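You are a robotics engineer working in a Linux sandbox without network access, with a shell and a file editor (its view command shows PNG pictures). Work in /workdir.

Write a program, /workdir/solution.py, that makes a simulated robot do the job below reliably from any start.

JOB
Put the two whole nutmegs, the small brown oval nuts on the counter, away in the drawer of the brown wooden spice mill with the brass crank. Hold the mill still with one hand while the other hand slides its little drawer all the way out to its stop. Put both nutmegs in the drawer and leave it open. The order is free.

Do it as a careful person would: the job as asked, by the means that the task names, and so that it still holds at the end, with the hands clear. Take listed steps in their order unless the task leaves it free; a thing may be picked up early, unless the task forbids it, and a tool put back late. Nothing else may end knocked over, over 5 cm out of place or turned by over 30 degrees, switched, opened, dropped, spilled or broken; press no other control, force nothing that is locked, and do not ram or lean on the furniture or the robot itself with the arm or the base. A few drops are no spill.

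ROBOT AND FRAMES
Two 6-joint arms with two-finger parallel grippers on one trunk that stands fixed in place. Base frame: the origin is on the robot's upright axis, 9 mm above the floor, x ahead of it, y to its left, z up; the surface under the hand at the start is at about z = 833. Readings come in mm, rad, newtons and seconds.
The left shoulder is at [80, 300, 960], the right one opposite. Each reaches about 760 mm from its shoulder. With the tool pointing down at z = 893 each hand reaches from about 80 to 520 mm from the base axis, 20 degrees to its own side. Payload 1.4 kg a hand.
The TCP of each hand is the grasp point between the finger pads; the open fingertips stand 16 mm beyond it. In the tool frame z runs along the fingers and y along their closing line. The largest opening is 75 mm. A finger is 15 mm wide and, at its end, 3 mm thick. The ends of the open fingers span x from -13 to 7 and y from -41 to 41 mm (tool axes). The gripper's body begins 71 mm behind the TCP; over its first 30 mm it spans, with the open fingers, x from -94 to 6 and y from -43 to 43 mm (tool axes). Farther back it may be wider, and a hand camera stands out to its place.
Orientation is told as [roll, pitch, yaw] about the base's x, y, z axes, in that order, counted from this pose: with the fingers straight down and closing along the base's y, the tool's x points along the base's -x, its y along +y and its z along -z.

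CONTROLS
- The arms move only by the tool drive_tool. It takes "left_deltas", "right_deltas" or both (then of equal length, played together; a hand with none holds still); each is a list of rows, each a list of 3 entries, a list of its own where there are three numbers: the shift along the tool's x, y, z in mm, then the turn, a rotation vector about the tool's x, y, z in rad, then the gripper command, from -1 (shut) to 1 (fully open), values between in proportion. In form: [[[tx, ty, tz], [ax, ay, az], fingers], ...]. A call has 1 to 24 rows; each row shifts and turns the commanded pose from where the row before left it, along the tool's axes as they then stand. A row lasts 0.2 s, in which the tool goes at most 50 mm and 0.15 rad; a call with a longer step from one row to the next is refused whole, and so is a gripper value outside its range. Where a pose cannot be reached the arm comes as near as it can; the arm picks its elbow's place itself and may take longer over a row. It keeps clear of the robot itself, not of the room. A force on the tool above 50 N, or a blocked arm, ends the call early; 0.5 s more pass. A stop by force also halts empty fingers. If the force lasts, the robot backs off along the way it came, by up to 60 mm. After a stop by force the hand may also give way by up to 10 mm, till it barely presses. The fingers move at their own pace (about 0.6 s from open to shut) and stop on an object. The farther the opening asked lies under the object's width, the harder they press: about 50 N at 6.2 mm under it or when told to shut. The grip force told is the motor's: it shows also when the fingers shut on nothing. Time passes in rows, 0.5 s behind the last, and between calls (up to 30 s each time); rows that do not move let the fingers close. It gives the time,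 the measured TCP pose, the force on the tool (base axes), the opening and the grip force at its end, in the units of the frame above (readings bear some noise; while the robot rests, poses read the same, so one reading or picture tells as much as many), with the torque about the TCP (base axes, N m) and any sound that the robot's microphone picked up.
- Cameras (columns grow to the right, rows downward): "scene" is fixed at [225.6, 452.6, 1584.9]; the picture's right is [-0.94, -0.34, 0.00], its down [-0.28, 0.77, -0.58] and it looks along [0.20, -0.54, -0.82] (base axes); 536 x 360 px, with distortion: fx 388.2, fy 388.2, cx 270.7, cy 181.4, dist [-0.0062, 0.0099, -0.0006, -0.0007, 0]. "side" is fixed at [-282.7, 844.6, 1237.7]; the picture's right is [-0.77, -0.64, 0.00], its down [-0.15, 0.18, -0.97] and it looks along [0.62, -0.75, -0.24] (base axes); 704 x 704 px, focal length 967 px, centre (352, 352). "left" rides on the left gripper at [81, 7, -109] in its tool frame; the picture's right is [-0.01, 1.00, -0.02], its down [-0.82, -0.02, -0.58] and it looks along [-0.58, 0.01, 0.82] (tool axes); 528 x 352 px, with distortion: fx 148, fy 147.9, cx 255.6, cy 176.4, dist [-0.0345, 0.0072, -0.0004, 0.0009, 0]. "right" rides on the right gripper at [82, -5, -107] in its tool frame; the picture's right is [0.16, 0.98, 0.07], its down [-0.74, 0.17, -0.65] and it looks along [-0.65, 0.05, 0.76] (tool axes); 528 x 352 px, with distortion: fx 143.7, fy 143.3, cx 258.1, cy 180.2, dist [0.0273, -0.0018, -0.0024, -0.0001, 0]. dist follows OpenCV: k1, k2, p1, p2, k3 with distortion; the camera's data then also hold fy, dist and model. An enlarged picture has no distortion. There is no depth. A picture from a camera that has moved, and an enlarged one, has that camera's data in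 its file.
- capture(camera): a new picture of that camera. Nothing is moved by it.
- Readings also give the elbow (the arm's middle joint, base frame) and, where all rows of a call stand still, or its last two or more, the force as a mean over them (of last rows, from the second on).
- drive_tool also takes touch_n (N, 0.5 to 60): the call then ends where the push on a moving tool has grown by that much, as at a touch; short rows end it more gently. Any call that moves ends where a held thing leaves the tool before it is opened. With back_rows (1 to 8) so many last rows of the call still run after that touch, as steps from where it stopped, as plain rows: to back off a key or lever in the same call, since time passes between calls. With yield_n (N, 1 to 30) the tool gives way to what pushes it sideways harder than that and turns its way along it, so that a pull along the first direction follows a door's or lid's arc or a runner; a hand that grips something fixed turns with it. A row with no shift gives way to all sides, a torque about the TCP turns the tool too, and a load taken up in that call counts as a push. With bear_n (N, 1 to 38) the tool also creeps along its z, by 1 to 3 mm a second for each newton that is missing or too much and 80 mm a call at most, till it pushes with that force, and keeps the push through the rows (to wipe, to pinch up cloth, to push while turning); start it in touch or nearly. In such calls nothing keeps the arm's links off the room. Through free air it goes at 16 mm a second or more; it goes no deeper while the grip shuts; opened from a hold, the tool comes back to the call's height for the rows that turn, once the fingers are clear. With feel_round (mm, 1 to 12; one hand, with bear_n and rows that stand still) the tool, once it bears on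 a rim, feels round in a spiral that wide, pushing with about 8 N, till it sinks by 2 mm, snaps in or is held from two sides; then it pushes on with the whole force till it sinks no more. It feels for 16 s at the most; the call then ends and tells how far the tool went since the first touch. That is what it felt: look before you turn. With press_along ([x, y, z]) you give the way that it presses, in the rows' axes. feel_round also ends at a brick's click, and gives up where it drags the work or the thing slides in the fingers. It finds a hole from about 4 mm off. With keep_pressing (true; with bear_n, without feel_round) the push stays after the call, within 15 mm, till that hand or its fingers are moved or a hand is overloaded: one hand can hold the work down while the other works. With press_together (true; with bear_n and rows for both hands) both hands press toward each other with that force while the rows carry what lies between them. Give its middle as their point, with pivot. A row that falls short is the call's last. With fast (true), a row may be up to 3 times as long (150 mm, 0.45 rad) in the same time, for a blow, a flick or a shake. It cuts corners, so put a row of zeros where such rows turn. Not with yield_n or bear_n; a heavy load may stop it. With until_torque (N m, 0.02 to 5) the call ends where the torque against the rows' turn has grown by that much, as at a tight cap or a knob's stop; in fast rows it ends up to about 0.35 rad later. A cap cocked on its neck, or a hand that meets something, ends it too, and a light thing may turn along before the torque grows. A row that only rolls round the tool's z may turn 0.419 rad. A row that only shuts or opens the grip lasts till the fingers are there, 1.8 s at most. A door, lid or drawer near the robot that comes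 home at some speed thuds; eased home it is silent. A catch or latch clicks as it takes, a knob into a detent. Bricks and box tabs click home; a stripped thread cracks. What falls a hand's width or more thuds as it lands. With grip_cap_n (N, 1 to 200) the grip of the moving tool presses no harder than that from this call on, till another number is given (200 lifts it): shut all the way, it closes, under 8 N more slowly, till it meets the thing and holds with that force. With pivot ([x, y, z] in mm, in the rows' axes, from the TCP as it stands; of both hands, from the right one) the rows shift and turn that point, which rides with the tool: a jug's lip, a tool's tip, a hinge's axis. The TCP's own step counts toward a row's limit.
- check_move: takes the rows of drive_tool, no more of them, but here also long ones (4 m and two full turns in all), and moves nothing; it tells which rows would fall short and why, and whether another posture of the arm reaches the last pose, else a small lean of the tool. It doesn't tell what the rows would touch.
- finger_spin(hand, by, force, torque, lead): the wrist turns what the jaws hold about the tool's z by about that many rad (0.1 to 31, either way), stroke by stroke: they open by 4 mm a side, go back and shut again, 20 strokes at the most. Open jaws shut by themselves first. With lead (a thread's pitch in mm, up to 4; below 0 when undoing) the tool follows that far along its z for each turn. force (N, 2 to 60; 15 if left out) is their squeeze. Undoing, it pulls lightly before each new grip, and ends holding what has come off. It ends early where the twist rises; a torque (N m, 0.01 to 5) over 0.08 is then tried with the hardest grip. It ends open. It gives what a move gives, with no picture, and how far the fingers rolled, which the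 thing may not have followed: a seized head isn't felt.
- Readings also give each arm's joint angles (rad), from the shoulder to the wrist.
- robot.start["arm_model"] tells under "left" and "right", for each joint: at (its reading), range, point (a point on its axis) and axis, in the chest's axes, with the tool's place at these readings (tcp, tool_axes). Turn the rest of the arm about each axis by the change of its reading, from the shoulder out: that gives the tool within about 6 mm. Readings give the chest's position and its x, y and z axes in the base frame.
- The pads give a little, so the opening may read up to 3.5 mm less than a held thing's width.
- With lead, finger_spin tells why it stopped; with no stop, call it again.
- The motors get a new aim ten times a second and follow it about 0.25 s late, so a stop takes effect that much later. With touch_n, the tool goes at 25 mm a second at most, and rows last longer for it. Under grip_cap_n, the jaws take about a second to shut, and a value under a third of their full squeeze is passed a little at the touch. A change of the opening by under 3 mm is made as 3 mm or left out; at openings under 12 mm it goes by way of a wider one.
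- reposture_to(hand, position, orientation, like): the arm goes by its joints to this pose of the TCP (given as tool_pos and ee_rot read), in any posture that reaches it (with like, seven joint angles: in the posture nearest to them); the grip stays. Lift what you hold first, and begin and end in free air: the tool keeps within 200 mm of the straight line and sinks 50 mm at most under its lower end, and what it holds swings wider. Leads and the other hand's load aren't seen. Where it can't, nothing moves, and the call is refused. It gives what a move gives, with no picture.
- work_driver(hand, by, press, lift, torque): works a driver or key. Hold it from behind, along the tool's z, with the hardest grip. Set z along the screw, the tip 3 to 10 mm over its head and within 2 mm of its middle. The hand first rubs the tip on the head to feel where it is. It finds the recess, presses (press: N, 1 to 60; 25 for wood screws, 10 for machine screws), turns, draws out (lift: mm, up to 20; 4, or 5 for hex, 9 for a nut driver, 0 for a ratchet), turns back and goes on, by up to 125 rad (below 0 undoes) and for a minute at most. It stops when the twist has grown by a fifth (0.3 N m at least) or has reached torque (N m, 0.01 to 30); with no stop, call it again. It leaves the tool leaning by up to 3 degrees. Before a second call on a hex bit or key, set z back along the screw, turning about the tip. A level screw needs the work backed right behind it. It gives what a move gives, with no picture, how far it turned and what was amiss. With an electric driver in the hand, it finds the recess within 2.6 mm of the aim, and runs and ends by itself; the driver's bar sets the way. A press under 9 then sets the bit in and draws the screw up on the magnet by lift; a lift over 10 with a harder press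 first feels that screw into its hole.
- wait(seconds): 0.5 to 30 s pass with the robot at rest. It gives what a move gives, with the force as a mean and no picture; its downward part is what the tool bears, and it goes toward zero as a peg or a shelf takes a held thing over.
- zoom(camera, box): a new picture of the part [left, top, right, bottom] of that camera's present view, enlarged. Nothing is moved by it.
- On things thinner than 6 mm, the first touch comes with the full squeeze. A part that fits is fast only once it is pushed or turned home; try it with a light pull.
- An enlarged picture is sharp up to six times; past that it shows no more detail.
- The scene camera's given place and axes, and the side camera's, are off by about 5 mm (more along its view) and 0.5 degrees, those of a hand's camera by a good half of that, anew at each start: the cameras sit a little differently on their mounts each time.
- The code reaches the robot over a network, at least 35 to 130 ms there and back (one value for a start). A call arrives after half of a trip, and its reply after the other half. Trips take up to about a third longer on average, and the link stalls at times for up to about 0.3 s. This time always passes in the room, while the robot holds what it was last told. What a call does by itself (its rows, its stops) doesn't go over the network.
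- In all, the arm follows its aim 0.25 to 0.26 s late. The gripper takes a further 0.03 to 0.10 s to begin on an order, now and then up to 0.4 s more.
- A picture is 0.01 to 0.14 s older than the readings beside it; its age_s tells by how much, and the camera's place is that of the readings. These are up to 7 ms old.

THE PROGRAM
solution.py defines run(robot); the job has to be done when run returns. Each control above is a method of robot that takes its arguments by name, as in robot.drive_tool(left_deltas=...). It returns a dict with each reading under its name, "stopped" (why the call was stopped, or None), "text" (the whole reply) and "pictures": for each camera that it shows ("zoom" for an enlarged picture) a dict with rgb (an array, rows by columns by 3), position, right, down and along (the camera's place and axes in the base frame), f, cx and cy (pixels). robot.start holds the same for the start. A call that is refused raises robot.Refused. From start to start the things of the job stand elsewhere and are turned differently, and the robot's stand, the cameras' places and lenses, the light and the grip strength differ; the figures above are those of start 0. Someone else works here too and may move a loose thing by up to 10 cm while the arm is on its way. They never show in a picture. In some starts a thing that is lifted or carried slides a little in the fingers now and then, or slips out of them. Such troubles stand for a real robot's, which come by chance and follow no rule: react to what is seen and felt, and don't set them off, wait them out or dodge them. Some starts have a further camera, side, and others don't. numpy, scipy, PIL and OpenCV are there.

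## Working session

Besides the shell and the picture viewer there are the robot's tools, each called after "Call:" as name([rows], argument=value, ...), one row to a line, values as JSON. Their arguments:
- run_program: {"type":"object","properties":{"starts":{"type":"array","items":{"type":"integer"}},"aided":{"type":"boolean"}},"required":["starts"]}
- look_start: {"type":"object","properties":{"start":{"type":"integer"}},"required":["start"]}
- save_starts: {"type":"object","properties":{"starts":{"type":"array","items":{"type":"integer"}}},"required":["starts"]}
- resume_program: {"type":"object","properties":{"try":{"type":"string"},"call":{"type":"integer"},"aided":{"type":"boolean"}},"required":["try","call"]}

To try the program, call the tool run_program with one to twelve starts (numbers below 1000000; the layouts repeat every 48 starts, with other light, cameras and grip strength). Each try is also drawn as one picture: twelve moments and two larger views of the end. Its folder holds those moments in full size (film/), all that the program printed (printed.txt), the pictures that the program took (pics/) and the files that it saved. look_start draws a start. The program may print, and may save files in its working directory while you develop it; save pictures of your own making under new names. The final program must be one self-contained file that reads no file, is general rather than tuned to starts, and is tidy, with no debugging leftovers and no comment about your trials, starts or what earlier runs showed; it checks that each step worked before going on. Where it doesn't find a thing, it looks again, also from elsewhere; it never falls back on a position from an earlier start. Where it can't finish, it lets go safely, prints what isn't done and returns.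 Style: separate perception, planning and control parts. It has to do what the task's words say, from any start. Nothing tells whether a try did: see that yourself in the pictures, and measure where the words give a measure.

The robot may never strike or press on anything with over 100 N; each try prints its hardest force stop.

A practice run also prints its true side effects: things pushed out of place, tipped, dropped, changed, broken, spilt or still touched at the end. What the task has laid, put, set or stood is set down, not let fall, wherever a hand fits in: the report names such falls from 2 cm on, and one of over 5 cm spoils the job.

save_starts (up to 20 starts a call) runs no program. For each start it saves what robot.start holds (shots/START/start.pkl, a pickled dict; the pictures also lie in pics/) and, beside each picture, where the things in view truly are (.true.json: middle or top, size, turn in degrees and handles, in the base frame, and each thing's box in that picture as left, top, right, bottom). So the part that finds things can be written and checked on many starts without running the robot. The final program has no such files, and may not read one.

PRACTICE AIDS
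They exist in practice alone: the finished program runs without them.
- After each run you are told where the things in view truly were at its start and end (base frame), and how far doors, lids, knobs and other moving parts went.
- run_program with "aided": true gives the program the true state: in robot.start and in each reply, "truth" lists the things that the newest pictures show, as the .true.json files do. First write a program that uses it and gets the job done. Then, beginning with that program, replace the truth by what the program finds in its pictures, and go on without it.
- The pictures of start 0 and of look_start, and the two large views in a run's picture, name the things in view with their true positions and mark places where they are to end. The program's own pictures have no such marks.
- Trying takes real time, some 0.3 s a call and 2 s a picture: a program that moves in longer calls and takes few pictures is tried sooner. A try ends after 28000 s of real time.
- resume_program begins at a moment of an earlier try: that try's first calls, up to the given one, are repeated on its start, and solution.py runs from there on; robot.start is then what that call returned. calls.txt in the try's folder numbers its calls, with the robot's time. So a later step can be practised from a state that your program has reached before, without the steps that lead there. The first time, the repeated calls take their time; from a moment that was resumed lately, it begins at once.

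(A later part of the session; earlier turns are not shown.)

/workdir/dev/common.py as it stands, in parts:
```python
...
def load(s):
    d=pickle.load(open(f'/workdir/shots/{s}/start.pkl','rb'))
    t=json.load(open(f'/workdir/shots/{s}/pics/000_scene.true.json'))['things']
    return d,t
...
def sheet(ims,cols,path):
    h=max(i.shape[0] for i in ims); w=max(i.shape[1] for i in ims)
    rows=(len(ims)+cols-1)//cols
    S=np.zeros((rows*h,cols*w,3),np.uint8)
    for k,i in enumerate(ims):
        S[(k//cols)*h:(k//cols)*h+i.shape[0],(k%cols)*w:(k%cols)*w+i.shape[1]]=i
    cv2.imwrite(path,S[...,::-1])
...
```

View /workdir/pics/z.png

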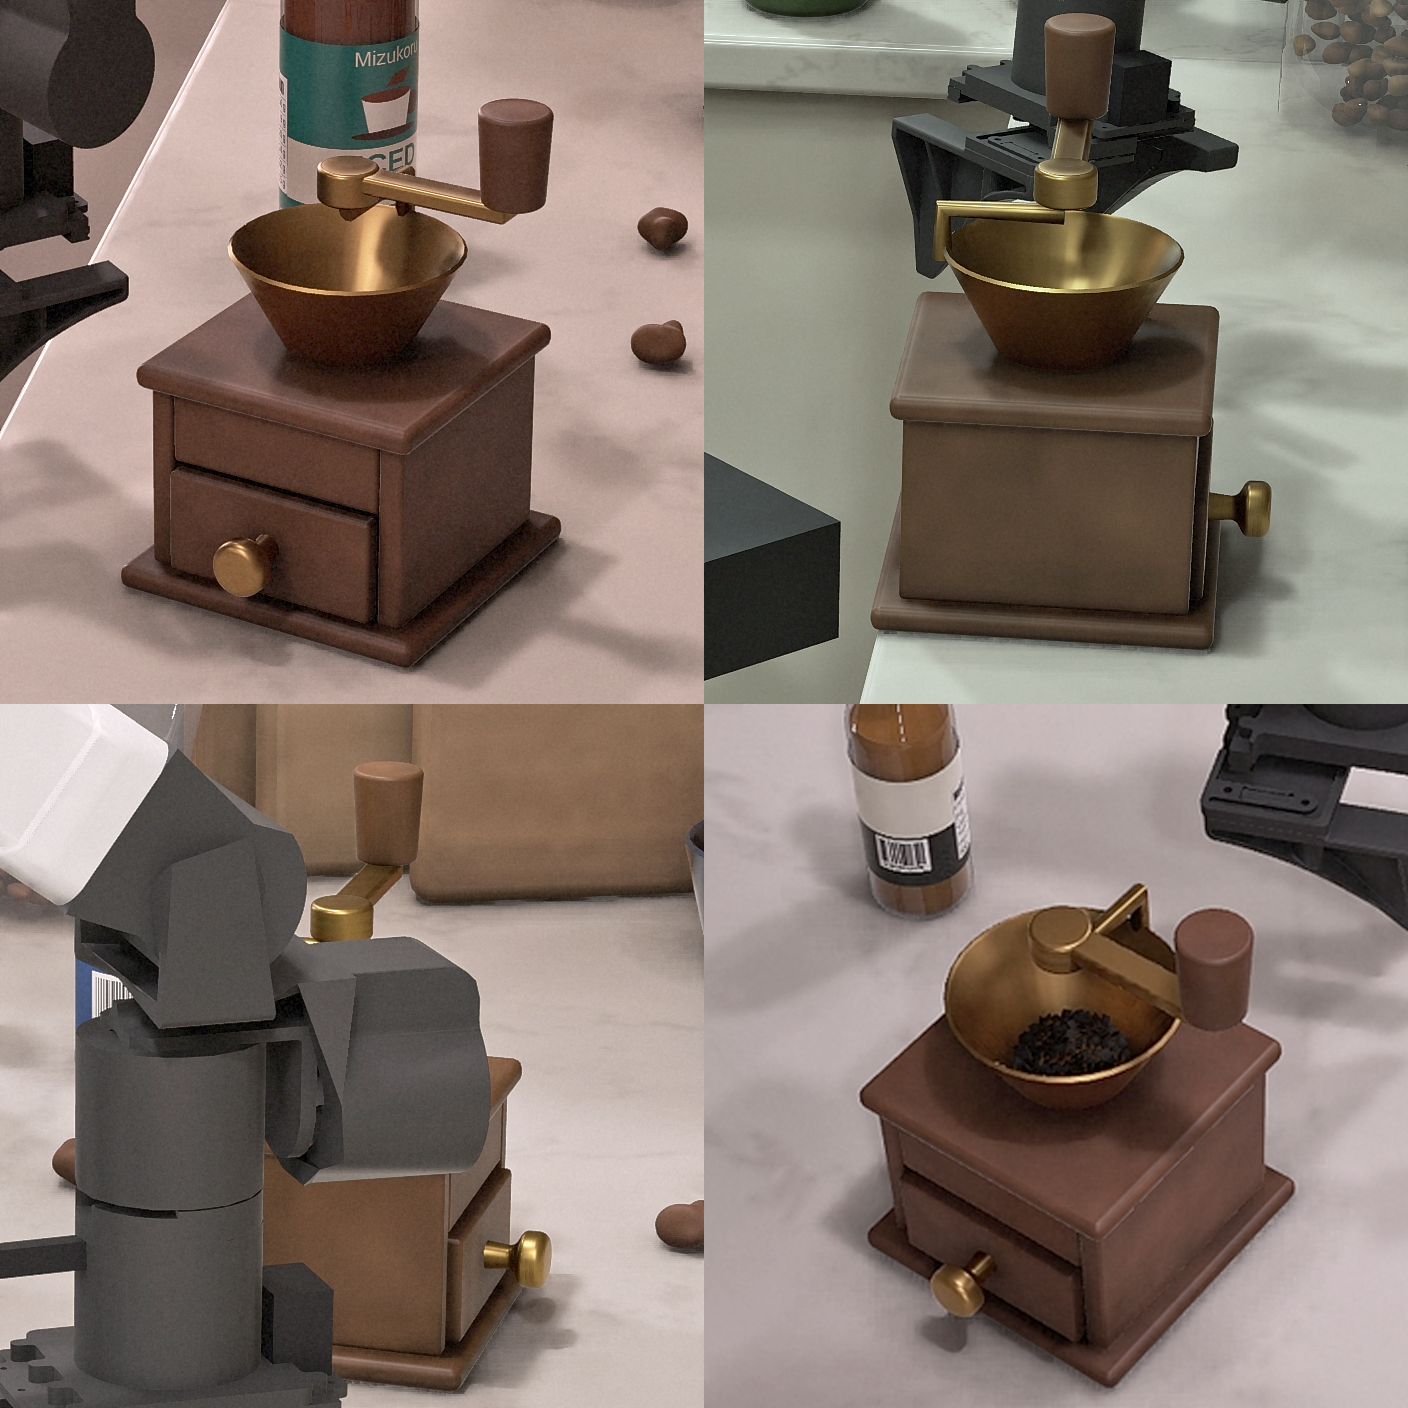

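```bash
cd /workdir; mkdir -p parts; cat > parts/p0_head.py <<'E'
"""Put two nutmegs into the drawer of a spice mill, with one hand holding the mill."""
from dataclasses import dataclass, field, replace

import cv2
import numpy as np
from scipy import ndimage
from scipy.optimize import least_squares
from scipy.spatial.transform import Rotation

HANDS = ("left", "right")
UP = np.array([0.0, 0.0, 1.0])


class Failure(Exception):
    """A step could not be done."""


# ----------------------------------------------------------------------------------------------
# Geometry
# ----------------------------------------------------------------------------------------------

def other(hand):
    return "right" if hand == "left" else "left"


def norm(v):
    return np.linalg.norm(v, axis=-1)


def unit(v):
    v = np.asarray(v, float)
    return v / np.maximum(norm(v), 1e-9)[..., None]


def wrap(angle):
    return (angle + np.pi) % (2 * np.pi) - np.pi


def heading(angle):
    """Level unit vectors at these angles from the x axis."""
    return np.stack([np.cos(angle), np.sin(angle), np.zeros_like(angle, dtype=float)], -1)


def turn(vector):
    """Rotation matrices of rotation vectors."""
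    vector = np.array(vector, float)
    return Rotation.from_rotvec(vector.reshape(-1, 3)).as_matrix().reshape(vector.shape[:-1] + (3, 3))


def turn_vector(matrix):
    return Rotation.from_matrix(matrix).as_rotvec()


def frame(rotation=np.eye(3), position=np.zeros(3)):
    """Homogeneous 4 x 4 poses; both arguments may be stacks."""
    rotation, position = np.asarray(rotation, float), np.asarray(position, float)
    pose = np.zeros(np.broadcast_shapes(rotation.shape[:-2], position.shape[:-1]) + (4, 4))
    pose[..., :3, :3], pose[..., :3, 3], pose[..., 3, 3] = rotation, position, 1.0
    return pose


def inverse(pose):
    back = np.swapaxes(pose[..., :3, :3], -1, -2)
    return frame(back, -np.einsum("...ij,...j->...i", back, pose[..., :3, 3]))


def apply(pose, points):
    """Points given in a pose's own axes, told in the outer frame."""
    points = np.asarray(points, float)
    if points.ndim == 1:
        return pose[..., :3, :3] @ points + pose[..., :3, 3]
    return points @ np.swapaxes(pose[..., :3, :3], -1, -2) + pose[..., None, :3, 3]


def shifted(pose, shift):
    return frame(pose[..., :3, :3], pose[..., :3, 3] + shift)


def tool_frame(position, along, closing):
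    """Tool poses with the fingers along one direction that close, as nearly as can be, along another."""
    z = unit(along)
    x = unit(np.cross(closing, z))
    x, z = np.broadcast_arrays(x, z)
    return frame(np.stack([x, np.cross(z, x), z], -1), position)


def between(a, b, shares):
    """Poses on the straight way from a to b."""
    shares = np.asarray(shares, float)[..., None]
    twist = turn_vector(a[:3, :3].T @ b[:3, :3])
    return frame(a[:3, :3] @ turn(shares * twist), a[:3, 3] + shares * (b[:3, 3] - a[:3, 3]))


def gap(a, b):
    """Distance (mm) and angle (rad) between two poses."""
    return norm(a[:3, 3] - b[:3, 3]), norm(turn_vector(a[:3, :3].T @ b[:3, :3]))

E
cat > parts/p1_kin.py <<'E'

class Arm:
    """Closed-form kinematics of one arm, with its lengths and ranges taken from the robot's model.

    Angles: swing about the upright, shoulder, elbow, wrist pitch, wrist yaw and roll. All are zero
    with the arm stretched straight up.
    """

    JOINTS = [0, 1, 3, 4, 5, 6]

    def __init__(self, model, chest):
        point = np.array(model["point"])[self.JOINTS] + chest
        axis = unit(np.array(model["axis"])[self.JOINTS])
        tool = frame(np.array(model["tool_axes"]).T, np.array(model["tcp"]) + chest)
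        side = axis[1]
        ahead = np.cross(side, UP)
        centre = point[5] + axis[5] * ((point[4] - point[5]) @ axis[5])
        links = np.array([point[2] - point[1], point[3] - point[2], centre - point[3]])
        self.base = np.array([point[0][0], point[0][1], point[1][2]])
        self.offset = (point[1] - point[0]) @ ahead
        self.lengths = norm(links)
        self.centre = apply(inverse(tool), centre)
        pitches = np.arctan2(links @ ahead, links[:, 2])
        across = np.cross(side, unit(links[2]))
        self.sign = np.sign([axis[0][2], 1, 1, 1, axis[4] @ across, axis[5] @ tool[:3, 2]])
        now = np.array([np.arctan2(ahead[1], ahead[0]), pitches[0], wrap(pitches[1] - pitches[0]),
                        wrap(pitches[2] - pitches[1]), -np.arcsin(tool[:3, 2] @ side),
                        np.arctan2(-tool[:3, 1] @ across, tool[:3, 0] @ across)])
        self.zero = now - self.sign * np.array(model["at"])[self.JOINTS]
        ends = self.zero + self.sign * np.array(model["range"])[self.JOINTS].T
        self.low, self.high = ends.min(0), ends.max(0)
        self.low[2] = max(self.low[2], 0.0)

    def chain(self, q):
        """Shoulder, elbow and wrist points, the wrist link's pose and the tool's pose."""
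        q = np.asarray(q, float)
        ahead = heading(q[..., 0])
        pitch = np.cumsum(q[..., 1:4], -1)
        points = [self.base + self.offset * ahead]
        for k in range(3):
            link = np.sin(pitch[..., k, None]) * ahead + np.cos(pitch[..., k, None]) * UP
            points.append(points[-1] + self.lengths[k] * link)
        side = heading(q[..., 0] + np.pi / 2)
        across = np.cross(side, link)
        yaw, roll = q[..., 4, None], q[..., 5, None]
        z = np.cos(yaw) * link - np.sin(yaw) * side
        beside = np.cos(yaw) * side + np.sin(yaw) * link
        x = np.cos(roll) * across + np.sin(roll) * beside
        y = np.cos(roll) * beside - np.sin(roll) * across
        axes = np.stack([x, y, z], -1)
        wrist = frame(np.stack([across, side, link], -1), points[3])
        return np.stack(points[:3], -2), wrist, frame(axes, points[3] - axes @ self.centre)

    def pose(self, q):
        return self.chain(q)[2]

    def solve(self, pose):
        """Joint angles of tool poses, and how far (rad) they stay from their limits; below 0 if out of reach."""
        centre = apply(pose, self.centre) - self.base
        swing = np.arctan2(centre[..., 1], centre[..., 0])
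        ahead, side = heading(swing), heading(swing + np.pi / 2)
        x, y, z = (pose[..., :3, k] for k in range(3))
        yaw = -np.arcsin(np.clip(np.sum(z * side, -1), -1, 1))
        pitch = np.arctan2(np.sum(z * ahead, -1), z[..., 2])
        upper, fore, last = self.lengths
        out = norm(centre[..., :2]) - self.offset - last * np.sin(pitch)
        rise = centre[..., 2] - last * np.cos(pitch)
        bend = (out ** 2 + rise ** 2 - upper ** 2 - fore ** 2) / (2 * upper * fore)
        elbow = np.arccos(np.clip(bend, -1, 1))
        shoulder = np.arctan2(out, rise) - np.arctan2(fore * np.sin(elbow), upper + fore * np.cos(elbow))
        across = np.cos(pitch)[..., None] * ahead - np.sin(pitch)[..., None] * UP
        roll = np.arctan2(-np.sum(y * across, -1), np.sum(x * across, -1))
        q = np.stack([swing, shoulder, elbow, wrap(pitch - shoulder - elbow), yaw, roll], -1)
        slack = np.minimum(q - self.low, self.high - q).min(-1)
        return q, np.where(np.abs(bend) > 1, np.minimum(slack, 1 - np.abs(bend)), slack)

E
cat > parts/x_ctl0.py <<'E'

import pickle, time
FINGERS_DOWN = np.diag([-1.0, 1.0, -1.0])
def read_pose(r, h):
    return frame(Rotation.from_euler("xyz", r[h + "_ee_rot"]).as_matrix() @ FINGERS_DOWN, r[h + "_tool_pos"])
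class X:
    def __init__(s, robot):
        s.robot=robot; s.r=robot.start; s.log=[]
        s.arms={h:Arm(robot.start['arm_model'][h],np.array(robot.start['chest position'])) for h in HANDS}
        s.cmd={h:read_pose(s.r,h) for h in HANDS}
        s.grip={h:1.0 for h in HANDS}
    def rows(s,h,poses,g):
        rows=[]
        for P in poses:
            d=inverse(s.cmd[h])@P
            rows.append([d[:3,3].tolist(),turn_vector(d[:3,:3]).tolist(),float(g)])
            s.cmd[h]=P
        return rows
    def go(s,h,T=None,w=None,step=30,joint=False,still=0,tag='',**kw):
        if w is not None: s.grip[h]=w/37.5-1
        if T is None: T=s.cmd[h]
        d,a=gap(s.cmd[h],T)
        n=int(max(np.ceil(d/step),np.ceil(a/0.12),1))
        if joint:
            n=int(n*1.5)+1
            q0=s.arms[h].solve(s.cmd[h])[0]; q1=s.arms[h].solve(T)[0]
            poses=s.arms[h].pose(q0+(np.arange(1,n+1)/n)[:,None]*(q1-q0))
        else: poses=between(s.cmd[h],T,np.arange(1,n+1)/n)
        poses=list(poses)+[poses[-1]]*still
        for i in range(0,len(poses),24):
            s.r=s.robot.drive_tool(**{h+'_deltas':s.rows(h,poses[i:i+24],s.grip[h])},**kw)
        s.say(h,tag)
        return s.r
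    def say(s,h,tag):
        M=read_pose(s.r,h); T=s.cmd[h]
        print(tag,h[0],'t%.1f'%s.r['t'],'err',np.round(M[:3,3]-T[:3,3],1),np.round(np.degrees(turn_vector(M[:3,:3]@T[:3,:3].T)),1),'F',s.r[h+'_contact_force'],'w',s.r[h+'_width'],s.r[h+'_grip_force'],s.r['stopped'] or '',list(s.r.get('pictures',{})) or '')
        s.log.append((tag,h,T.copy(),s.r))
    def zoom(s,cam,P,rad,tag=''):
        p=s.robot.start['pictures'][cam]
        d=np.asarray(P,float)-p['position']; z=d@p['along']
        u,v=p['cx']+p['f']*(d@p['right'])/z,p['cy']+p['f']*(d@p['down'])/z; r=p['f']*rad/z
        H,W=p['rgb'].shape[:2]
        try:
            R=s.robot.zoom(camera=cam,box=[int(max(u-r,0)),int(max(v-r,0)),int(min(u+r,W)),int(min(v+r,H))])
        except s.robot.Refused as e:
            print('zoom refused',e); return None
        s.log.append((tag,'zoom',s.r,R)); return R
    def cap(s,cam,tag=''):
        R=s.robot.capture(camera=cam); s.log.append((tag,'cap',s.r,R)); return R
    def save(s): pickle.dump(s.log,open('log.pkl','wb'))
def things(r):
    T=r['truth']; return T['things'] if isinstance(T,dict) else T
def true_mill(r):
    m=[o for o in things(r) if o['name']=='spice mill'][0]
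    return frame(turn(UP*np.radians(m['yaw']-90)),[*m['centre'][:2],m['foot_top_z'][0]]), m['size'][0]/120
E
cat > dev/t_kin.py <<'E'
from common import *
exec(open('../parts/p0_head.py').read()+open('../parts/p1_kin.py').read()+open('../parts/x_ctl0.py').read())
np.set_printoptions(precision=3,suppress=True,linewidth=150)
for s in (0,3,11,9):
    d,t=load(s)
    for h in HANDS:
        A=Arm(d['arm_model'][h],np.array(d['chest position']))
        P=read_pose(d,h); q,sl=A.solve(P)
        print(s,h,A.lengths,A.centre,A.zero,'dq',q-(A.zero+A.sign*np.array(d[h+'_joint angles'])[A.JOINTS]),np.array(gap(A.pose(q),P)))
print(A.low,A.high,A.base,A.offset)
E
cd dev; python3 t_kin.py
cat > ../parts/e1.py <<'E'
def run(robot):
    x=X(robot)
    h='left'
    T0=frame(FINGERS_DOWN,[380,330,1080])
    x.go(h,shifted(x.cmd[h],[-30,0,150]),tag='up')
    print(x.r['text'])
    x.go(h,tag='still'); x.go(h,tag='still')
    for yaw,w in ((0,75),(-50,75),(40,75),(40,0),(-50,0),(-50,30)):
        x.go(h,frame(turn(UP*np.radians(yaw))@FINGERS_DOWN,[330,380,980]),w=w,still=3,tag=f'yaw{yaw}')
        x.zoom('side',apply(x.cmd[h],[-10,0,-110]),170)
        R=x.cap('left')
    print(R['text'],R.keys())
    for d in (2,2,2,2,-2,-2,-2,-2,-2,-2):
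        x.go(h,shifted(x.cmd[h],[d,d,d]),tag=f'step{d}')
    x.go(h,frame(FINGERS_DOWN,[400,300,900]),w=0,tag='over')
    x.go(h,frame(FINGERS_DOWN,[400,300,820]),step=5,touch_n=5,tag='touch')
    print(x.r['text'])
    x.go(h,tag='still')
    x.go(h,shifted(x.cmd[h],[0,0,20]),tag='up20')
    x.go(h,shifted(x.cmd[h],[0,0,20]),tag='up20')
    print(robot.check_move(left_deltas=[[[-500,0,0],[0,0,0],1]]))
    x.save()
E
cd ..; cat parts/p0_head.py parts/p1_kin.py parts/x_ctl0.py parts/e1.py > solution.py
```

```text
0 left [264.035 252.29   73.939] [ -43.954   -0.005 -166.314] [ 0.    -0.    -0.24   0.241  1.571  0.   ] dq [ 0.     0.001 -0.002  0.001  0.     0.   ] [0. 0.]
0 right [263.994 252.232  73.96 ] [ -43.994    0.022 -166.375] [-0.     0.    -0.24   0.241 -1.571 -0.   ] dq [ 0.001 -0.001  0.002 -0.003 -0.    -0.   ] [0. 0.]
3 left [264.037 252.176  73.998] [ -44.079    0.038 -166.358] [ 0.     0.    -0.24   0.24   1.571  0.   ] dq [ 0.001  0.001 -0.     0.001  0.001 -0.   ] [0. 0.]
3 right [263.991 252.253  74.034] [ -43.986   -0.032 -166.22 ] [-0.    -0.    -0.24   0.239 -1.571  0.   ] dq [ 0.     0.001 -0.     0.001 -0.     0.   ] [0. 0.]
11 left [263.947 252.214  74.026] [ -44.032    0.004 -166.244] [-0.    -0.    -0.24   0.24   1.571 -0.   ] dq [-0.001 -0.001  0.001 -0.001  0.    -0.   ] [0. 0.]
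11 right [263.98  252.287  74.047] [ -44.077   -0.049 -166.303] [ 0.    -0.    -0.24   0.24  -1.571  0.   ] dq [ 0.    -0.002  0.002 -0.     0.001  0.001] [0. 0.]
9 left [264.043 252.305  74.039] [ -43.944   -0.075 -166.214] [ 0.    -0.    -0.24   0.241  1.571 -0.   ] dq [-0.001 -0.002 -0.    -0.001  0.    -0.001] [0. 0.]
9 right [264.003 252.191  74.074] [ -43.995   -0.011 -166.226] [ 0.     0.    -0.24   0.24  -1.571  0.   ] dq [-0.001 -0.001  0.003 -0.002  0.001  0.   ] [0. 0.]
[-2.583 -1.536  0.    -1.296 -1.536 -2.059] [3.019 2.06  2.814 1.776 1.536 2.06 ] [  60.1 -299.9  960. ] 20.00918668912919
```

Call:
run_program(starts=[2], aided=true)

```text
start 2: the program ran to its end; ended at 34 s after 37 calls; force stops 0; side effects: none; picture: runs/005_start2/film.png
truly, at the start (base frame, mm): spice mill middle [517.0, -65.0, 935.0], turned 164.0 degrees; spice mill drawer middle [523.0, -46.0, 889.0], slid to 0.0 (shut 0.0, open 66.0); nutmeg middle [586.0, 168.0, 872.0], turned -65.0 degrees; spice mill drawer top [519.0, -60.0, 880.0], turned 164.0 degrees; nutmeg middle [469.0, 84.0, 872.0], turned -95.0 degrees; bag of nuts middle [564.0, 540.0, 958.0], turned -40.0 degrees; wide drawer cabinet top drawer middle [633.0, 323.0, 714.0], slid to 0.0 (shut 0.0, open 491.0); spice mill crank middle [472.0, -53.0, 1031.0], turned to 0.0 degrees (shut 0.0, open 360.0); open-bay cabinet drawer middle [658.0, -288.0, 714.0], slid to 0.0 (shut 0.0, open 491.0); strawberry middle [652.0, -494.0, 880.0], turned -158.0 degrees; strawberry middle [639.0, -540.0, 880.0], turned 72.0 degrees; berry dish middle [684.0, -517.0, 875.0], turned 2.0 degrees; strawberry middle [701.0, -493.0, 881.0], turned -22.0 degrees; strawberry middle [681.0, -542.0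, 881.0], turned 120.0 degrees; strawberry middle [725.0, -535.0, 878.0], turned 85.0 degrees; salt bottle middle [375.0, 724.0, 957.0], turned -108.0 degrees
truly, at the end (base frame, mm): spice mill middle [517.0, -65.0, 935.0], turned 164.0 degrees; spice mill drawer middle [523.0, -46.0, 889.0], slid to 0.0 (shut 0.0, open 66.0); nutmeg middle [586.0, 168.0, 872.0], turned -65.0 degrees; spice mill drawer top [519.0, -60.0, 880.0], turned 164.0 degrees; nutmeg middle [469.0, 84.0, 872.0], turned -95.0 degrees; bag of nuts middle [564.0, 540.0, 958.0], turned -40.0 degrees; spice mill crank middle [472.0, -53.0, 1031.0], turned to 0.0 degrees (shut 0.0, open 360.0); wide drawer cabinet top drawer middle [633.0, 323.0, 714.0], slid to 0.0 (shut 0.0, open 491.0); open-bay cabinet drawer middle [658.0, -288.0, 714.0], slid to 0.0 (shut 0.0, open 491.0); strawberry middle [652.0, -494.0, 880.0], turned -158.0 degrees; strawberry middle [639.0, -540.0, 880.0], turned 72.0 degrees; berry dish middle [684.0, -517.0, 875.0], turned 2.0 degrees; strawberry middle [701.0, -493.0, 881.0], turned -22.0 degrees; strawberry middle [681.0, -542.0, 881.0], turned 120.0 degrees; strawberry middle [725.0, -535.0, 878.0], turned 85.0 degrees; salt bottle middle [375.0, 724.0, 957.0], turned -108.0 degrees
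truly, parts that move: spice mill drawer slides from 0 (shut) to 66 (open) mm: 0 at the start, 0 to 0 on the way, 0 at the end; wide drawer cabinet top drawer slides from 0 (shut) to 491 (open) mm: 0 at the start, 0 to 0 on the way, 0 at the end; spice mill crank turns from 0 (shut) to 360 (open) degrees: 0 at the start, 0 to 0 on the way, 0 at the end; open-bay cabinet drawer slides from 0 (shut) to 491 (open) mm: 0 at the start, 0 to 0 on the way, 0 at the end
 reaches the last pose from here)', 'truth': [{'name': 'spice mill', 'centre': [517.0, -65.0, 935.0], 'size': [123.0, 123.0, 145.0], 'yaw': 164.0, 'tilt': 0, 'foot_top_z': [863.0, 1008.0]}, {'name': 'spice mill drawer', 'centre': [523.0, -46.0, 889.0], 'handles': [[537.0, 7.0, 894.0]], 'moves': 'slides', 'axis': [0.27, 0.96, 0.0], 'now': 0.0, 'shut_open': [0.0, 66.0]}, {'name': 'nutmeg', 'centre': [586.0, 168.0, 872.0], 'size': [24.0, 18.0, 19.0], 'yaw': -65.0, 'tilt': 0, 'foot_top_z': [863.0, 882.0]}, {'name': 'spice mill drawer', 'top': [519.0, -60.0, 880.0], 'size': [70.0, 76.0], 'yaw': 164.0}, {'name': 'nutmeg', 'centre': [469.0, 84.0, 872.0], 'size': [24.0, 18.0, 19.0], 'yaw': -95.0, 'tilt': 0, 'foot_top_z': [863.0, 882.0]}, {'name': 'bag of nuts', 'centre': [564.0, 540.0, 958.0], 'size': [177.0, 97.0, 191.0], 'yaw': -40.0, 'tilt': 0, 'foot_top_z': [863.0, 1053.0]}, {'name': 'spice mill crank', 'centre': [472.0, -53.0, 1031.0], 'handles': [[454.0, -47.0, 1041.0]], 'moves': 'turns', 'axis': [0.0, 0.0, 1.0], 'pivot': [517.0, -65.0, 1009.0], 'now': 0.0, 'shut_open': [0.0, 360.0]}, {'name': 'wide drawer cabinet top drawer', 'centre': [633.0, 323.0, 714.0], 'handles': [[368.0, 312.0, 737.0]], 'moves': 'slides', 'axis': [-1.0, -0.04, 0.0], 'now': 0.0, 'shut_open': [0.0, 491.0]}, {'name': 'open-bay cabinet drawer',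 'centre': [658.0, -288.0, 714.0], 'handles': [[393.0, -299.0, 737.0]], 'moves': 'slides', 'axis': [-1.0, -0.04, 0.0], 'now': 0.0, 'shut_open': [0.0, 491.0]}, {'name': 'strawberry', 'centre': [652.0, -494.0, 880.0], 'size': [37.0, 32.0, 27.0], 'yaw': -158.0, 'tilt': 0, 'foot_top_z': [866.0, 894.0]}, {'name': 'strawberry', 'centre': [639.0, -540.0, 880.0], 'size': [37.0, 32.0, 27.0], 'yaw': 72.0, 'tilt': 0, 'foot_top_z': [866.0, 894.0]}, {'name': 'berry dish', 'centre': [684.0, -517.0, 875.0], 'size': [142.0, 104.0, 24.0], 'yaw': 2.0, 'tilt': 0, 'foot_top_z': [863.0, 886.0]}, {'name': 'strawberry', 'centre': [701.0, -493.0, 881.0], 'size': [38.0, 32.0, 30.0], 'yaw': -22.0, 'tilt': 0, 'foot_top_z': [866.0, 896.0]}, {'name': 'strawberry', 'centre': [681.0, -542.0, 881.0], 'size': [38.0, 32.0, 30.0], 'yaw': 120.0, 'tilt': 0, 'foot_top_z': [866.0, 896.0]}, {'name': 'strawberry', 'centre': [725.0, -535.0, 878.0], 'size': [38.0, 30.0, 28.0], 'yaw': 85.0, 'tilt': 21, 'foot_top_z': [857.0, 900.0]}, {'name': 'salt bottle', 'centre': [375.0, 724.0, 957.0], 'size': [60.0, 60.0, 189.0], 'yaw': -108.0, 'tilt': 0, 'foot_top_z': [863.0, 1051.0]}], 'pictures': {}}
```

```bash
cd /workdir/dev; cut -c1-330 ../runs/005_start2/printed.txt | grep -v '^right_\|^chest'; cat > a.py <<'E'
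from common import *
L=pickle.load(open('../runs/005_start2/log.pkl','rb'))
Z=[l[3]['pictures']['zoom']['rgb'] for l in L if l[1]=='zoom']
C=[l[3]['pictures']['left']['rgb'] for l in L if l[1]=='cap']
g=lambda i:(255*(i/255.)**0.55).astype(np.uint8)
sheet([g(Z[1]),g(Z[2]),g(Z[3]),np.vstack([g(C[2]),g(C[5])])],2,'../pics/z.png')
E
python3 a.py
```

```text
up l t1.8 err [  2.   -0.5 -21.3] [-0.1  1.  -0.1] F [0.1, 0.7, -1.5] w 75.2 0.0  
t: 1.8
left_tool_pos: [370.0, 300.0, 1015.9]
left_ee_rot: [-0.009, 0.012, -0.002]
left_contact_force: [0.1, 0.7, -1.5]
left_moment: [0.03, -0.02, -0.03]
left_width: 75.2
left_grip_force: 0.0
left_joint angles: [-0.003, 0.344, 0.0, 1.279, 1.531, 1.562, -0.005]
left_elbow: [169.0, 299.8, 1208.0]
left hand out of reach, approached as far as the arm can: row 6 (row 6: joint 4 at its end (1 is at the shoulder); short by 17.0 mm and 0.0 rad)
left joints allow a turn about the tool's z of: [2.094, -2.094]
still l t2.6 err [  2.   -0.5 -21.3] [-0.1  1.  -0.1] F [-0.1, 0.8, -1.8] w 75.2 0.1  
still l t3.3 err [  2.   -0.5 -21.3] [-0.1  1.  -0.1] F [0.4, 0.6, -1.4] w 75.2 0.0  
yaw0 l t5.3 err [  2.8  -2.1 -18. ] [-0.3  0.4  0.2] F [3.9, 0.7, 1.3] w 75.2 0.0  
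yaw-50 l t8.2 err [  3.7   1.2 -18.1] [-0.2  0.   0.5] F [3.3, 1.1, 0.6] w 75.2 0.1  
yaw40 l t12.3 err [  4.2  -0.6 -18.1] [-0.1 -0.1 -0.5] F [1.3, 0.5, -0.3] w 75.2 0.0  
yaw40 l t14.2 err [  3.8  -0.4 -18.1] [-0.2  0.  -0.5] F [-0.3, -2.2, 0.2] w 0.0 38.8  
yaw-50 l t18.2 err [  4.4   0.3 -18.1] [-0.1  0.1  0.3] F [2.1, 0.3, 0.7] w 0.0 38.2  
yaw-50 l t19.9 err [  4.4   0.  -18.2] [-0.1  0.1  0.2] F [1.3, 1.3, 0.1] w 30.0 0.0  
taken dict_keys(['stopped', 'text', 'taken', 'truth', 'pictures'])
step2 l t20.8 err [  1.7  -0.6 -19.1] [-0.1  0.3  0. ] F [-2.9, -1.2, -2.3] w 30.0 0.1  
step2 l t21.6 err [  3.1  -1.1 -16.7] [-0.1 -0.3 -0. ] F [-4.4, -1.3, -2.5] w 30.0 0.1  
step2 l t22.4 err [  3.3  -2.  -16.9] [-0.1 -0.3 -0. ] F [-4.1, -2.2, -1.1] w 30.0 0.1  
step2 l t23.1 err [  2.4  -2.4 -16.8] [-0.1 -0.3 -0. ] F [-5.7, -2.0, -2.7] w 30.0 0.0  
step-2 l t23.9 err [  4.5  -0.6 -15.5] [ 0.  -0.4 -0. ] F [4.3, 0.3, 2.3] w 30.0 0.0  
step-2 l t24.7 err [  3.6  -0.6 -17.9] [-0.1  0.3 -0.2] F [6.9, 0.5, 2.5] w 30.0 0.0  
step-2 l t25.5 err [  3.6   0.7 -18.3] [-0.2  0.4 -0.2] F [4.6, 0.7, 2.1] w 30.0 0.0  
step-2 l t26.2 err [  3.3   0.9 -18.8] [-0.1  0.5 -0.2] F [3.7, 1.4, 2.5] w 30.0 0.0  
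step-2 l t27.0 err [  3.3   0.4 -18.9] [-0.1  0.5 -0.3] F [5.2, 1.6, 2.2] w 30.0 0.1  
step-2 l t27.8 err [  3.7   0.6 -18.5] [-0.1  0.5 -0.3] F [4.4, 1.6, 1.2] w 30.0 0.0  
over l t29.9 err [  0.8   2.1 -16. ] [-0.1 -0.1 -0.3] F [-9.1, 0.7, -1.4] w 0.0 44.2  
touch l t31.3 err [ 3.4  2.1 58.4] [-0.1 -0.4 -0.3] F [-1.8, 0.1, 0.2] w 0.0 44.8 stopped in row 4 (left hand): the force on the tool changed by as much as was asked; the commanded pose now lies on the row's line, as far along as the tool got 
t: 31.3
left_tool_pos: [403.4, 302.1, 878.4]
left_ee_rot: [-0.002, -0.007, -0.006]
left_contact_force: [-1.8, 0.1, 0.2]
left_moment: [0.01, 0.04, -0.01]
left_width: 0.0
left_grip_force: 44.8
left_joint angles: [-0.005, 0.492, 0.0, 1.614, 1.028, 1.569, -0.01]
left_elbow: [205.0, 301.1, 1193.0]
left joints allow a turn about the tool's z of: [2.094, -2.094]
stopped in row 4 (left hand): the force on the tool changed by as much as was asked; the commanded pose now lies on the row's line, as far along as the tool got
still l t32.0 err [ 3.5  1.9 58.4] [-0.1 -0.4 -0.3] F [-0.7, 0.0, -0.1] w 0.0 43.2  
up20 l t32.8 err [-0.3  0.7 51.1] [-0.1  1.  -0.3] F [-0.7, 0.2, -2.6] w 0.0 43.8  
up20 l t33.6 err [ 1.5  1.3 51.5] [-0.1  0.6 -0.3] F [4.5, -0.1, -1.7] w 0.0 44.0  
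{'stopped': None, 'text': 'left hand would fall short: row 1 (row 1: joint 4 at its end (1 is at the shoulder); short by 401.0 mm and 0.0 rad; no clear posture reaches the last pose from here)', 'left hand would fall short': 'row 1 (row 1: joint 4 at its end (1 is at the shoulder); short by 401.0 mm and 0.0 rad; no clear posture
```

View /workdir/pics/z.png

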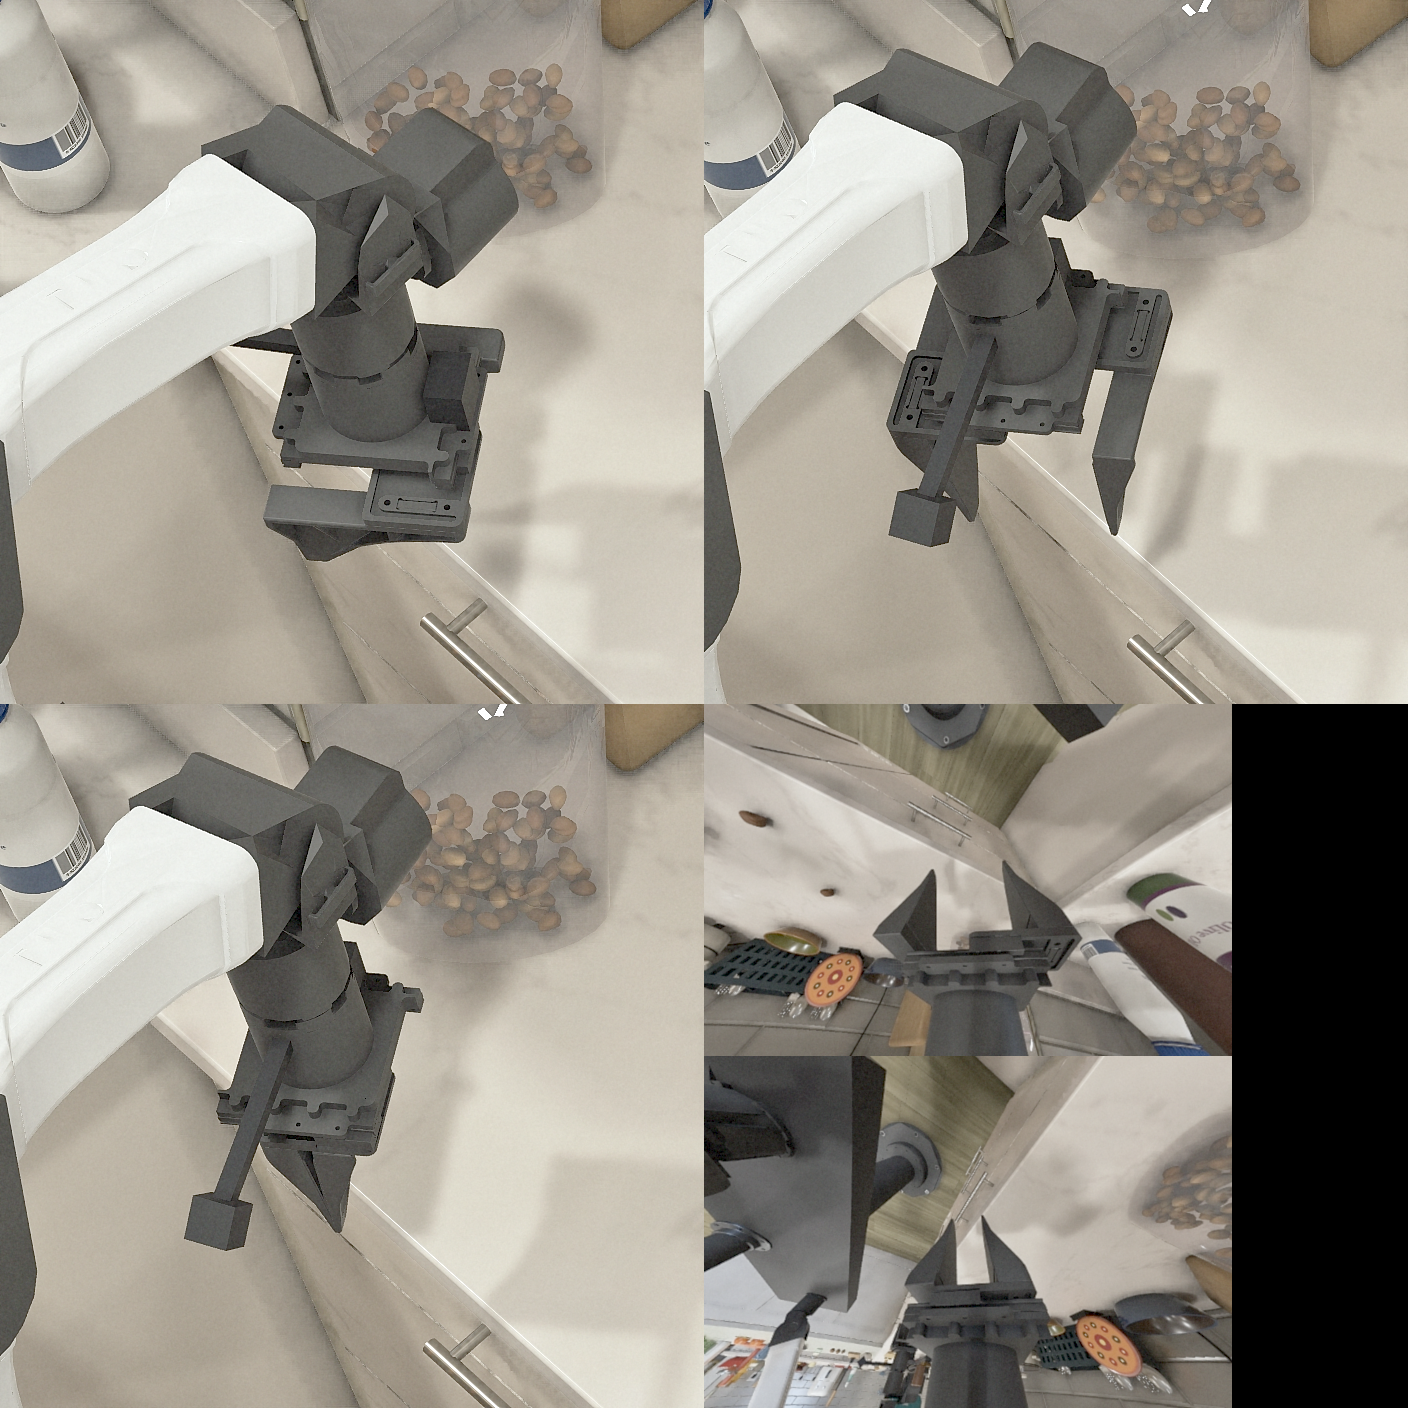

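```bash
cd /workdir; sed -i 's/^import pickle, time/import pickle, time, builtins\n_out=open("out.txt","w")\ndef print(*a): builtins.print(*a,file=_out,flush=True)/' parts/x_ctl0.py
cat > parts/e2.py <<'E'
def rim_pose(M,s,az,lean,flip,depth=10):
    r=heading(np.array(az)); t=np.cross(UP,r); a=np.radians(28)
    down=-np.cos(a)*UP-np.sin(a)*r; n=np.cos(a)*r-np.sin(a)*UP
    z=np.cos(lean)*down+np.sin(lean)*t
    p=s*(42*r+120*UP)+depth*down
    return M@tool_frame(p,z,flip*n)
def run(robot):
    x=X(robot)
    h='left'
    cam=robot.start['pictures']['side']
    x.go(h,shifted(x.cmd[h],[0,0,90]),tag='up')
    P=np.array([620,250,1100.])
    view=unit(P-[100,0,0]-cam['position'])
    z=unit(np.array([1,0,-0.3])-view*(view@[1,0,-0.3]))
    for c in (view,np.cross(view,z),-view,-np.cross(view,z)):
        T=tool_frame(P,z,c); q,sl=x.arms[h].solve(T); print(q,sl)
        if sl<0.02: continue
        for w in (75,0):
            x.go(h,T,w=w,joint=True,still=3)
            x.zoom('side',apply(x.cmd[h],[-10,0,-120]),180,tag='sil')
    M,s=true_mill(robot.start)
    h='right'; A=x.arms[h]
    best=[]
    for az in np.radians(np.arange(-150,41,10)):
        for lean in np.radians([-20,0,20]):
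            for flip in (1,-1):
                T=rim_pose(M,s,az,lean,flip); sl=min(A.solve(T)[1],A.solve(T@frame(position=[0,0,-50]))[1],A.solve(shifted(T,[0,0,40]))[1])
                best.append((float(sl)-abs(lean),az,lean,flip))
    best.sort(reverse=True); print(np.round(best[:5],2))
    T=rim_pose(M,s,*best[0][1:])
    x.go(h,shifted(x.cmd[h],[-60,-40,90]),tag='up')
    x.go(h,shifted(T@frame(position=[0,0,-50]),[-90,-60,20]),joint=True,w=35,tag='pre')
    x.cap(h,'rim')
    x.go(h,T@frame(position=[0,0,-40]),tag='pre')
    x.cap(h,'rim')
    x.go(h,T,step=8,tag='in')
    x.cap(h,'rim')
    x.go(h,w=0,still=4,tag='grip')
    x.cap(h,'rim'); x.zoom('side',M[:3,3]+[0,0,100],150,'g')
    print([o for o in things(x.log[-1][3]) if o['name']=='spice mill'])
    x.go(h,shifted(T,[0,0,40]),step=8,still=3,tag='lift')
    x.cap(h,'rim'); x.zoom('scene',M[:3,3]+[0,0,140],150,'g')
    print([o for o in things(x.log[-1][3]) if o['name']=='spice mill'])
    x.go(h,shifted(T,[0,0,30]),step=8,still=3,tag='lower')
    x.go(h,shifted(T,[0,-80,30]),step=15,still=3,tag='move')
    robot.wait(seconds=20)
    x.cap(h,'rim'); x.zoom('side',M[:3,3]+[0,-80,140],150,'g')
    print([o for o in things(x.log[-1][3]) if o['name']=='spice mill'])
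    x.go(h,shifted(T,[0,-80,0]),step=5,still=3,tag='down')
    x.go(h,w=35,still=3,tag='open')
    x.go(h,shifted(T,[0,-80,0])@frame(position=[0,0,-50]),step=10,tag='out')
    x.save()
E
cat parts/p0_head.py parts/p1_kin.py parts/x_ctl0.py parts/e2.py > solution.py
```

```text
(no output)
```

Call:
run_program(starts=[2], aided=true)

```text
start 2: the program ran to its end; ended at 60 s after 32 calls; force stops 0; side effects: none; picture: runs/006_start2/film.png
truly, at the start (base frame, mm): spice mill middle [517.0, -65.0, 935.0], turned 164.0 degrees; spice mill drawer middle [523.0, -46.0, 889.0], slid to 0.0 (shut 0.0, open 66.0); nutmeg middle [586.0, 168.0, 872.0], turned -65.0 degrees; spice mill drawer top [519.0, -60.0, 880.0], turned 164.0 degrees; nutmeg middle [469.0, 84.0, 872.0], turned -95.0 degrees; bag of nuts middle [564.0, 540.0, 958.0], turned -40.0 degrees; wide drawer cabinet top drawer middle [633.0, 323.0, 714.0], slid to 0.0 (shut 0.0, open 491.0); spice mill crank middle [472.0, -53.0, 1031.0], turned to 0.0 degrees (shut 0.0, open 360.0); open-bay cabinet drawer middle [658.0, -288.0, 714.0], slid to 0.0 (shut 0.0, open 491.0); strawberry middle [652.0, -494.0, 880.0], turned -158.0 degrees; strawberry middle [639.0, -540.0, 880.0], turned 72.0 degrees; berry dish middle [684.0, -517.0, 875.0], turned 2.0 degrees; strawberry middle [701.0, -493.0, 881.0], turned -22.0 degrees; strawberry middle [681.0, -542.0, 881.0], turned 120.0 degrees; strawberry middle [725.0, -535.0, 878.0], turned 85.0 degrees; salt bottle middle [375.0, 724.0, 957.0], turned -108.0 degrees
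truly, at the end (base frame, mm): spice mill middle [530.0, -43.0, 935.0], turned 168.0 degrees; spice mill drawer middle [535.0, -24.0, 889.0], slid to 0.0 (shut 0.0, open 66.0); nutmeg middle [586.0, 168.0, 872.0], turned -65.0 degrees; spice mill drawer top [532.0, -37.0, 880.0], turned 168.0 degrees; nutmeg middle [469.0, 84.0, 872.0], turned -95.0 degrees; spice mill crank middle [485.0, -33.0, 1031.0], turned to 0.0 degrees (shut 0.0, open 360.0); painted plate middle [904.0, 229.0, 933.0], turned -73.0 degrees; plate stand middle [897.0, 226.0, 918.0], turned -73.0 degrees; bag of nuts middle [564.0, 540.0, 958.0], turned -40.0 degrees; open-bay cabinet drawer middle [658.0, -288.0, 714.0], slid to 0.0 (shut 0.0, open 491.0); small cutting board middle [851.0, 486.0, 957.0], turned -7.0 degrees; strawberry middle [652.0, -494.0, 880.0], turned -158.0 degrees; clay dish middle [863.0, 85.0, 877.0], turned 2.0 degrees; blue dish middle [913.0, 366.0, 889.0], turned 2.0 degrees; blender speed dial middle [836.0, -370.0, 943.0], turned to 0.0 degrees (shut 0.0, open 120.0); wide drawer cabinet top drawer middle [633.0, 323.0, 714.0], slid to 0.0 (shut 0.0, open 491.0)
truly, parts that move: spice mill drawer slides from 0 (shut) to 66 (open) mm: 0 at the start, 0 to 0 on the way, 0 at the end; wide drawer cabinet top drawer slides from 0 (shut) to 491 (open) mm: 0 at the start, 0 to 0 on the way, 0 at the end; spice mill crank turns from 0 (shut) to 360 (open) degrees: 0 at the start, 0 to 0 on the way, 0 at the end; open-bay cabinet drawer slides from 0 (shut) to 491 (open) mm: 0 at the start, 0 to 0 on the way, 0 at the end; rice cooker cook button slides from 0 (shut) to 1 (open) mm: -0 at the start, -0 to -0 on the way, -0 at the end; blender speed dial turns from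 0 (shut) to 120 (open) degrees: 0 at the start, 0 to 0 on the way, 0 at the end
```

```bash
cd /workdir/dev; cut -c1-250 ../runs/006_start2/out.txt; cat > a.py <<'E'
from common import *
exec(open('../parts/p0_head.py').read()+open('../parts/p1_kin.py').read()+open('../parts/x_ctl0.py').read())
L=pickle.load(open('../runs/006_start2/log.pkl','rb'))
g=lambda i:(255*(i/255.)**0.6).astype(np.uint8)
out=[]
for l in L:
    if l[0]=='sil':
        p=l[3]['pictures']['zoom']; T=read_pose(l[2],'left')
        v=T[:3,:3].T@unit(T[:3,3]-p['position'])
        a,b=np.meshgrid(np.arange(-260,40,0.5),np.arange(-120,110,0.5))
        P=np.stack([b,0*a,a],-1) if abs(v[1])>abs(v[0]) else np.stack([0*a-30,b,a],-1)
        d=apply(T,P.reshape(-1,3)).reshape(P.shape)-p['position']
        im=cv2.remap(g(p['rgb']),(p['cx']+p['f']*(d@p['right'])/(d@p['along'])).astype('f'),(p['cy']+p['f']*(d@p['down'])/(d@p['along'])).astype('f'),1)
        for k in range(-260,40,20): im[::4,(k+260)*2]=(255,0,0) if k%100 else (0,255,0)
        for k in range(-120,110,20): im[(k+120)*2,::4]=(255,0,0) if k%100 else (0,255,0)
        out.append(im)
sheet(out,2,'../pics/z.png')
Z=[cv2.resize(l[3]['pictures']['zoom']['rgb'],None,fx=352/l[3]['pictures']['zoom']['rgb'].shape[0],fy=352/l[3]['pictures']['zoom']['rgb'].shape[0]) for l in L if l[0]=='g']
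C=[l[3]['pictures']['right']['rgb'] for l in L if l[1]=='cap']
sheet([g(i) for i in C+Z],3,'../pics/z2.png')
E
python3 a.py
```

```text
up l t1.2 err [-1.5 -0.2 -7.2] [-0.1  0.9 -0.1] F [-0.8, 0.8, -2.9] w 75.2 0.0  
[ 0.09571244  0.43236986  1.69652573 -0.81315493  0.41954756 -1.10193878] 0.48277958092566564
 l t7.9 err [ 0.9 -1.  -2.4] [-0.1  0.3  0.4] F [3.2, -1.2, 0.3] w 75.2 0.2  
 l t9.9 err [-0.1 -1.4 -2.6] [-0.1  0.3  0.1] F [3.5, -0.2, -1.2] w 0.0 38.9  
[ 0.05393756  0.59244727  1.72728888 -0.99958472  0.37910052 -2.66139285] -0.601927318134083
[-0.08366068  0.49372919  1.82603037 -0.9888029   0.24560507  2.08607659] -0.026562123072909394
[-0.04250169  0.3241176   1.79066702 -0.78650243  0.28557317  0.50509309] 0.5094320852962513
 l t16.1 err [ 2.7  1.3 -4.4] [-0.3  0.4 -0.1] F [4.0, 1.1, -0.6] w 75.2 0.1  
 l t18.2 err [ 2.7  1.4 -4.9] [-0.2  0.6 -0.1] F [3.1, 0.6, -0.7] w 0.0 44.3  
[[-0.35 -2.62  0.35 -1.  ]
 [-0.55 -2.44  0.35 -1.  ]
 [-0.63  0.52  0.   -1.  ]
 [-0.67 -2.27  0.    1.  ]
 [-0.68  0.7  -0.35  1.  ]]
up r t19.6 err [-0.5  2.7 -6.1] [-0.1  1.  -0.1] F [2.7, 0.3, -0.7] w 75.2 0.1  
pre r t22.4 err [-2.4 -2.8 -1.9] [-0.5  0.1 -0. ] F [-4.0, -0.9, -3.0] w 35.2 0.2  
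pre r t23.8 err [-5.4 -7.5  8.3] [-0.   0.5 -0.2] F [-12.1, -4.4, -3.6] w 34.8 0.1  
in r t25.6 err [-1.5 -6.4 38.5] [ 2.8 -2.6 -0.4] F [-0.6, -4.6, 10.4] w 35.2 0.3  
grip r t27.4 err [-1.3  1.1  6.3] [0.4 0.  0.2] F [0.1, -0.1, 2.2] w 0.0 42.4  
[{'name': 'spice mill', 'centre': [530.0, -43.0, 935.0], 'size': [123.0, 123.0, 145.0], 'yaw': 168.0, 'tilt': 0, 'foot_top_z': [863.0, 1008.0]}]
lift r t29.8 err [4.  0.7 4.7] [ 0.6 -2.   0.3] F [-2.7, -1.3, 0.0] w 0.0 43.2  
[{'name': 'spice mill', 'centre': [530.0, -43.0, 935.0], 'size': [123.0, 123.0, 145.0], 'yaw': 168.0, 'tilt': 0, 'foot_top_z': [863.0, 1008.0]}]
lower r t31.4 err [  0.2   1.4 -11.5] [-0.2  1.4  0.4] F [7.1, 0.0, 1.5] w 0.0 42.6  
move r t33.8 err [ 1.5  0.9 -7.1] [-0.7  0.7 -0.2] F [4.8, 0.2, -0.1] w 0.0 42.9  
[{'name': 'spice mill', 'centre': [530.0, -43.0, 935.0], 'size': [123.0, 123.0, 145.0], 'yaw': 168.0, 'tilt': 0, 'foot_top_z': [863.0, 1008.0]}]
down r t56.9 err [-0.9  1.8 -6.6] [-0.7  1.  -0.1] F [7.9, -0.2, 3.1] w 0.0 42.7  
open r t58.4 err [-1.2  1.7 -6.3] [-0.7  1.  -0.1] F [7.2, 0.1, 1.4] w 35.2 0.1  
out r t60.2 err [-0.4  2.3  0.7] [-0.6 -0.2 -0.3] F [-4.9, 0.3, -3.5] w 35.2 0.0  
```

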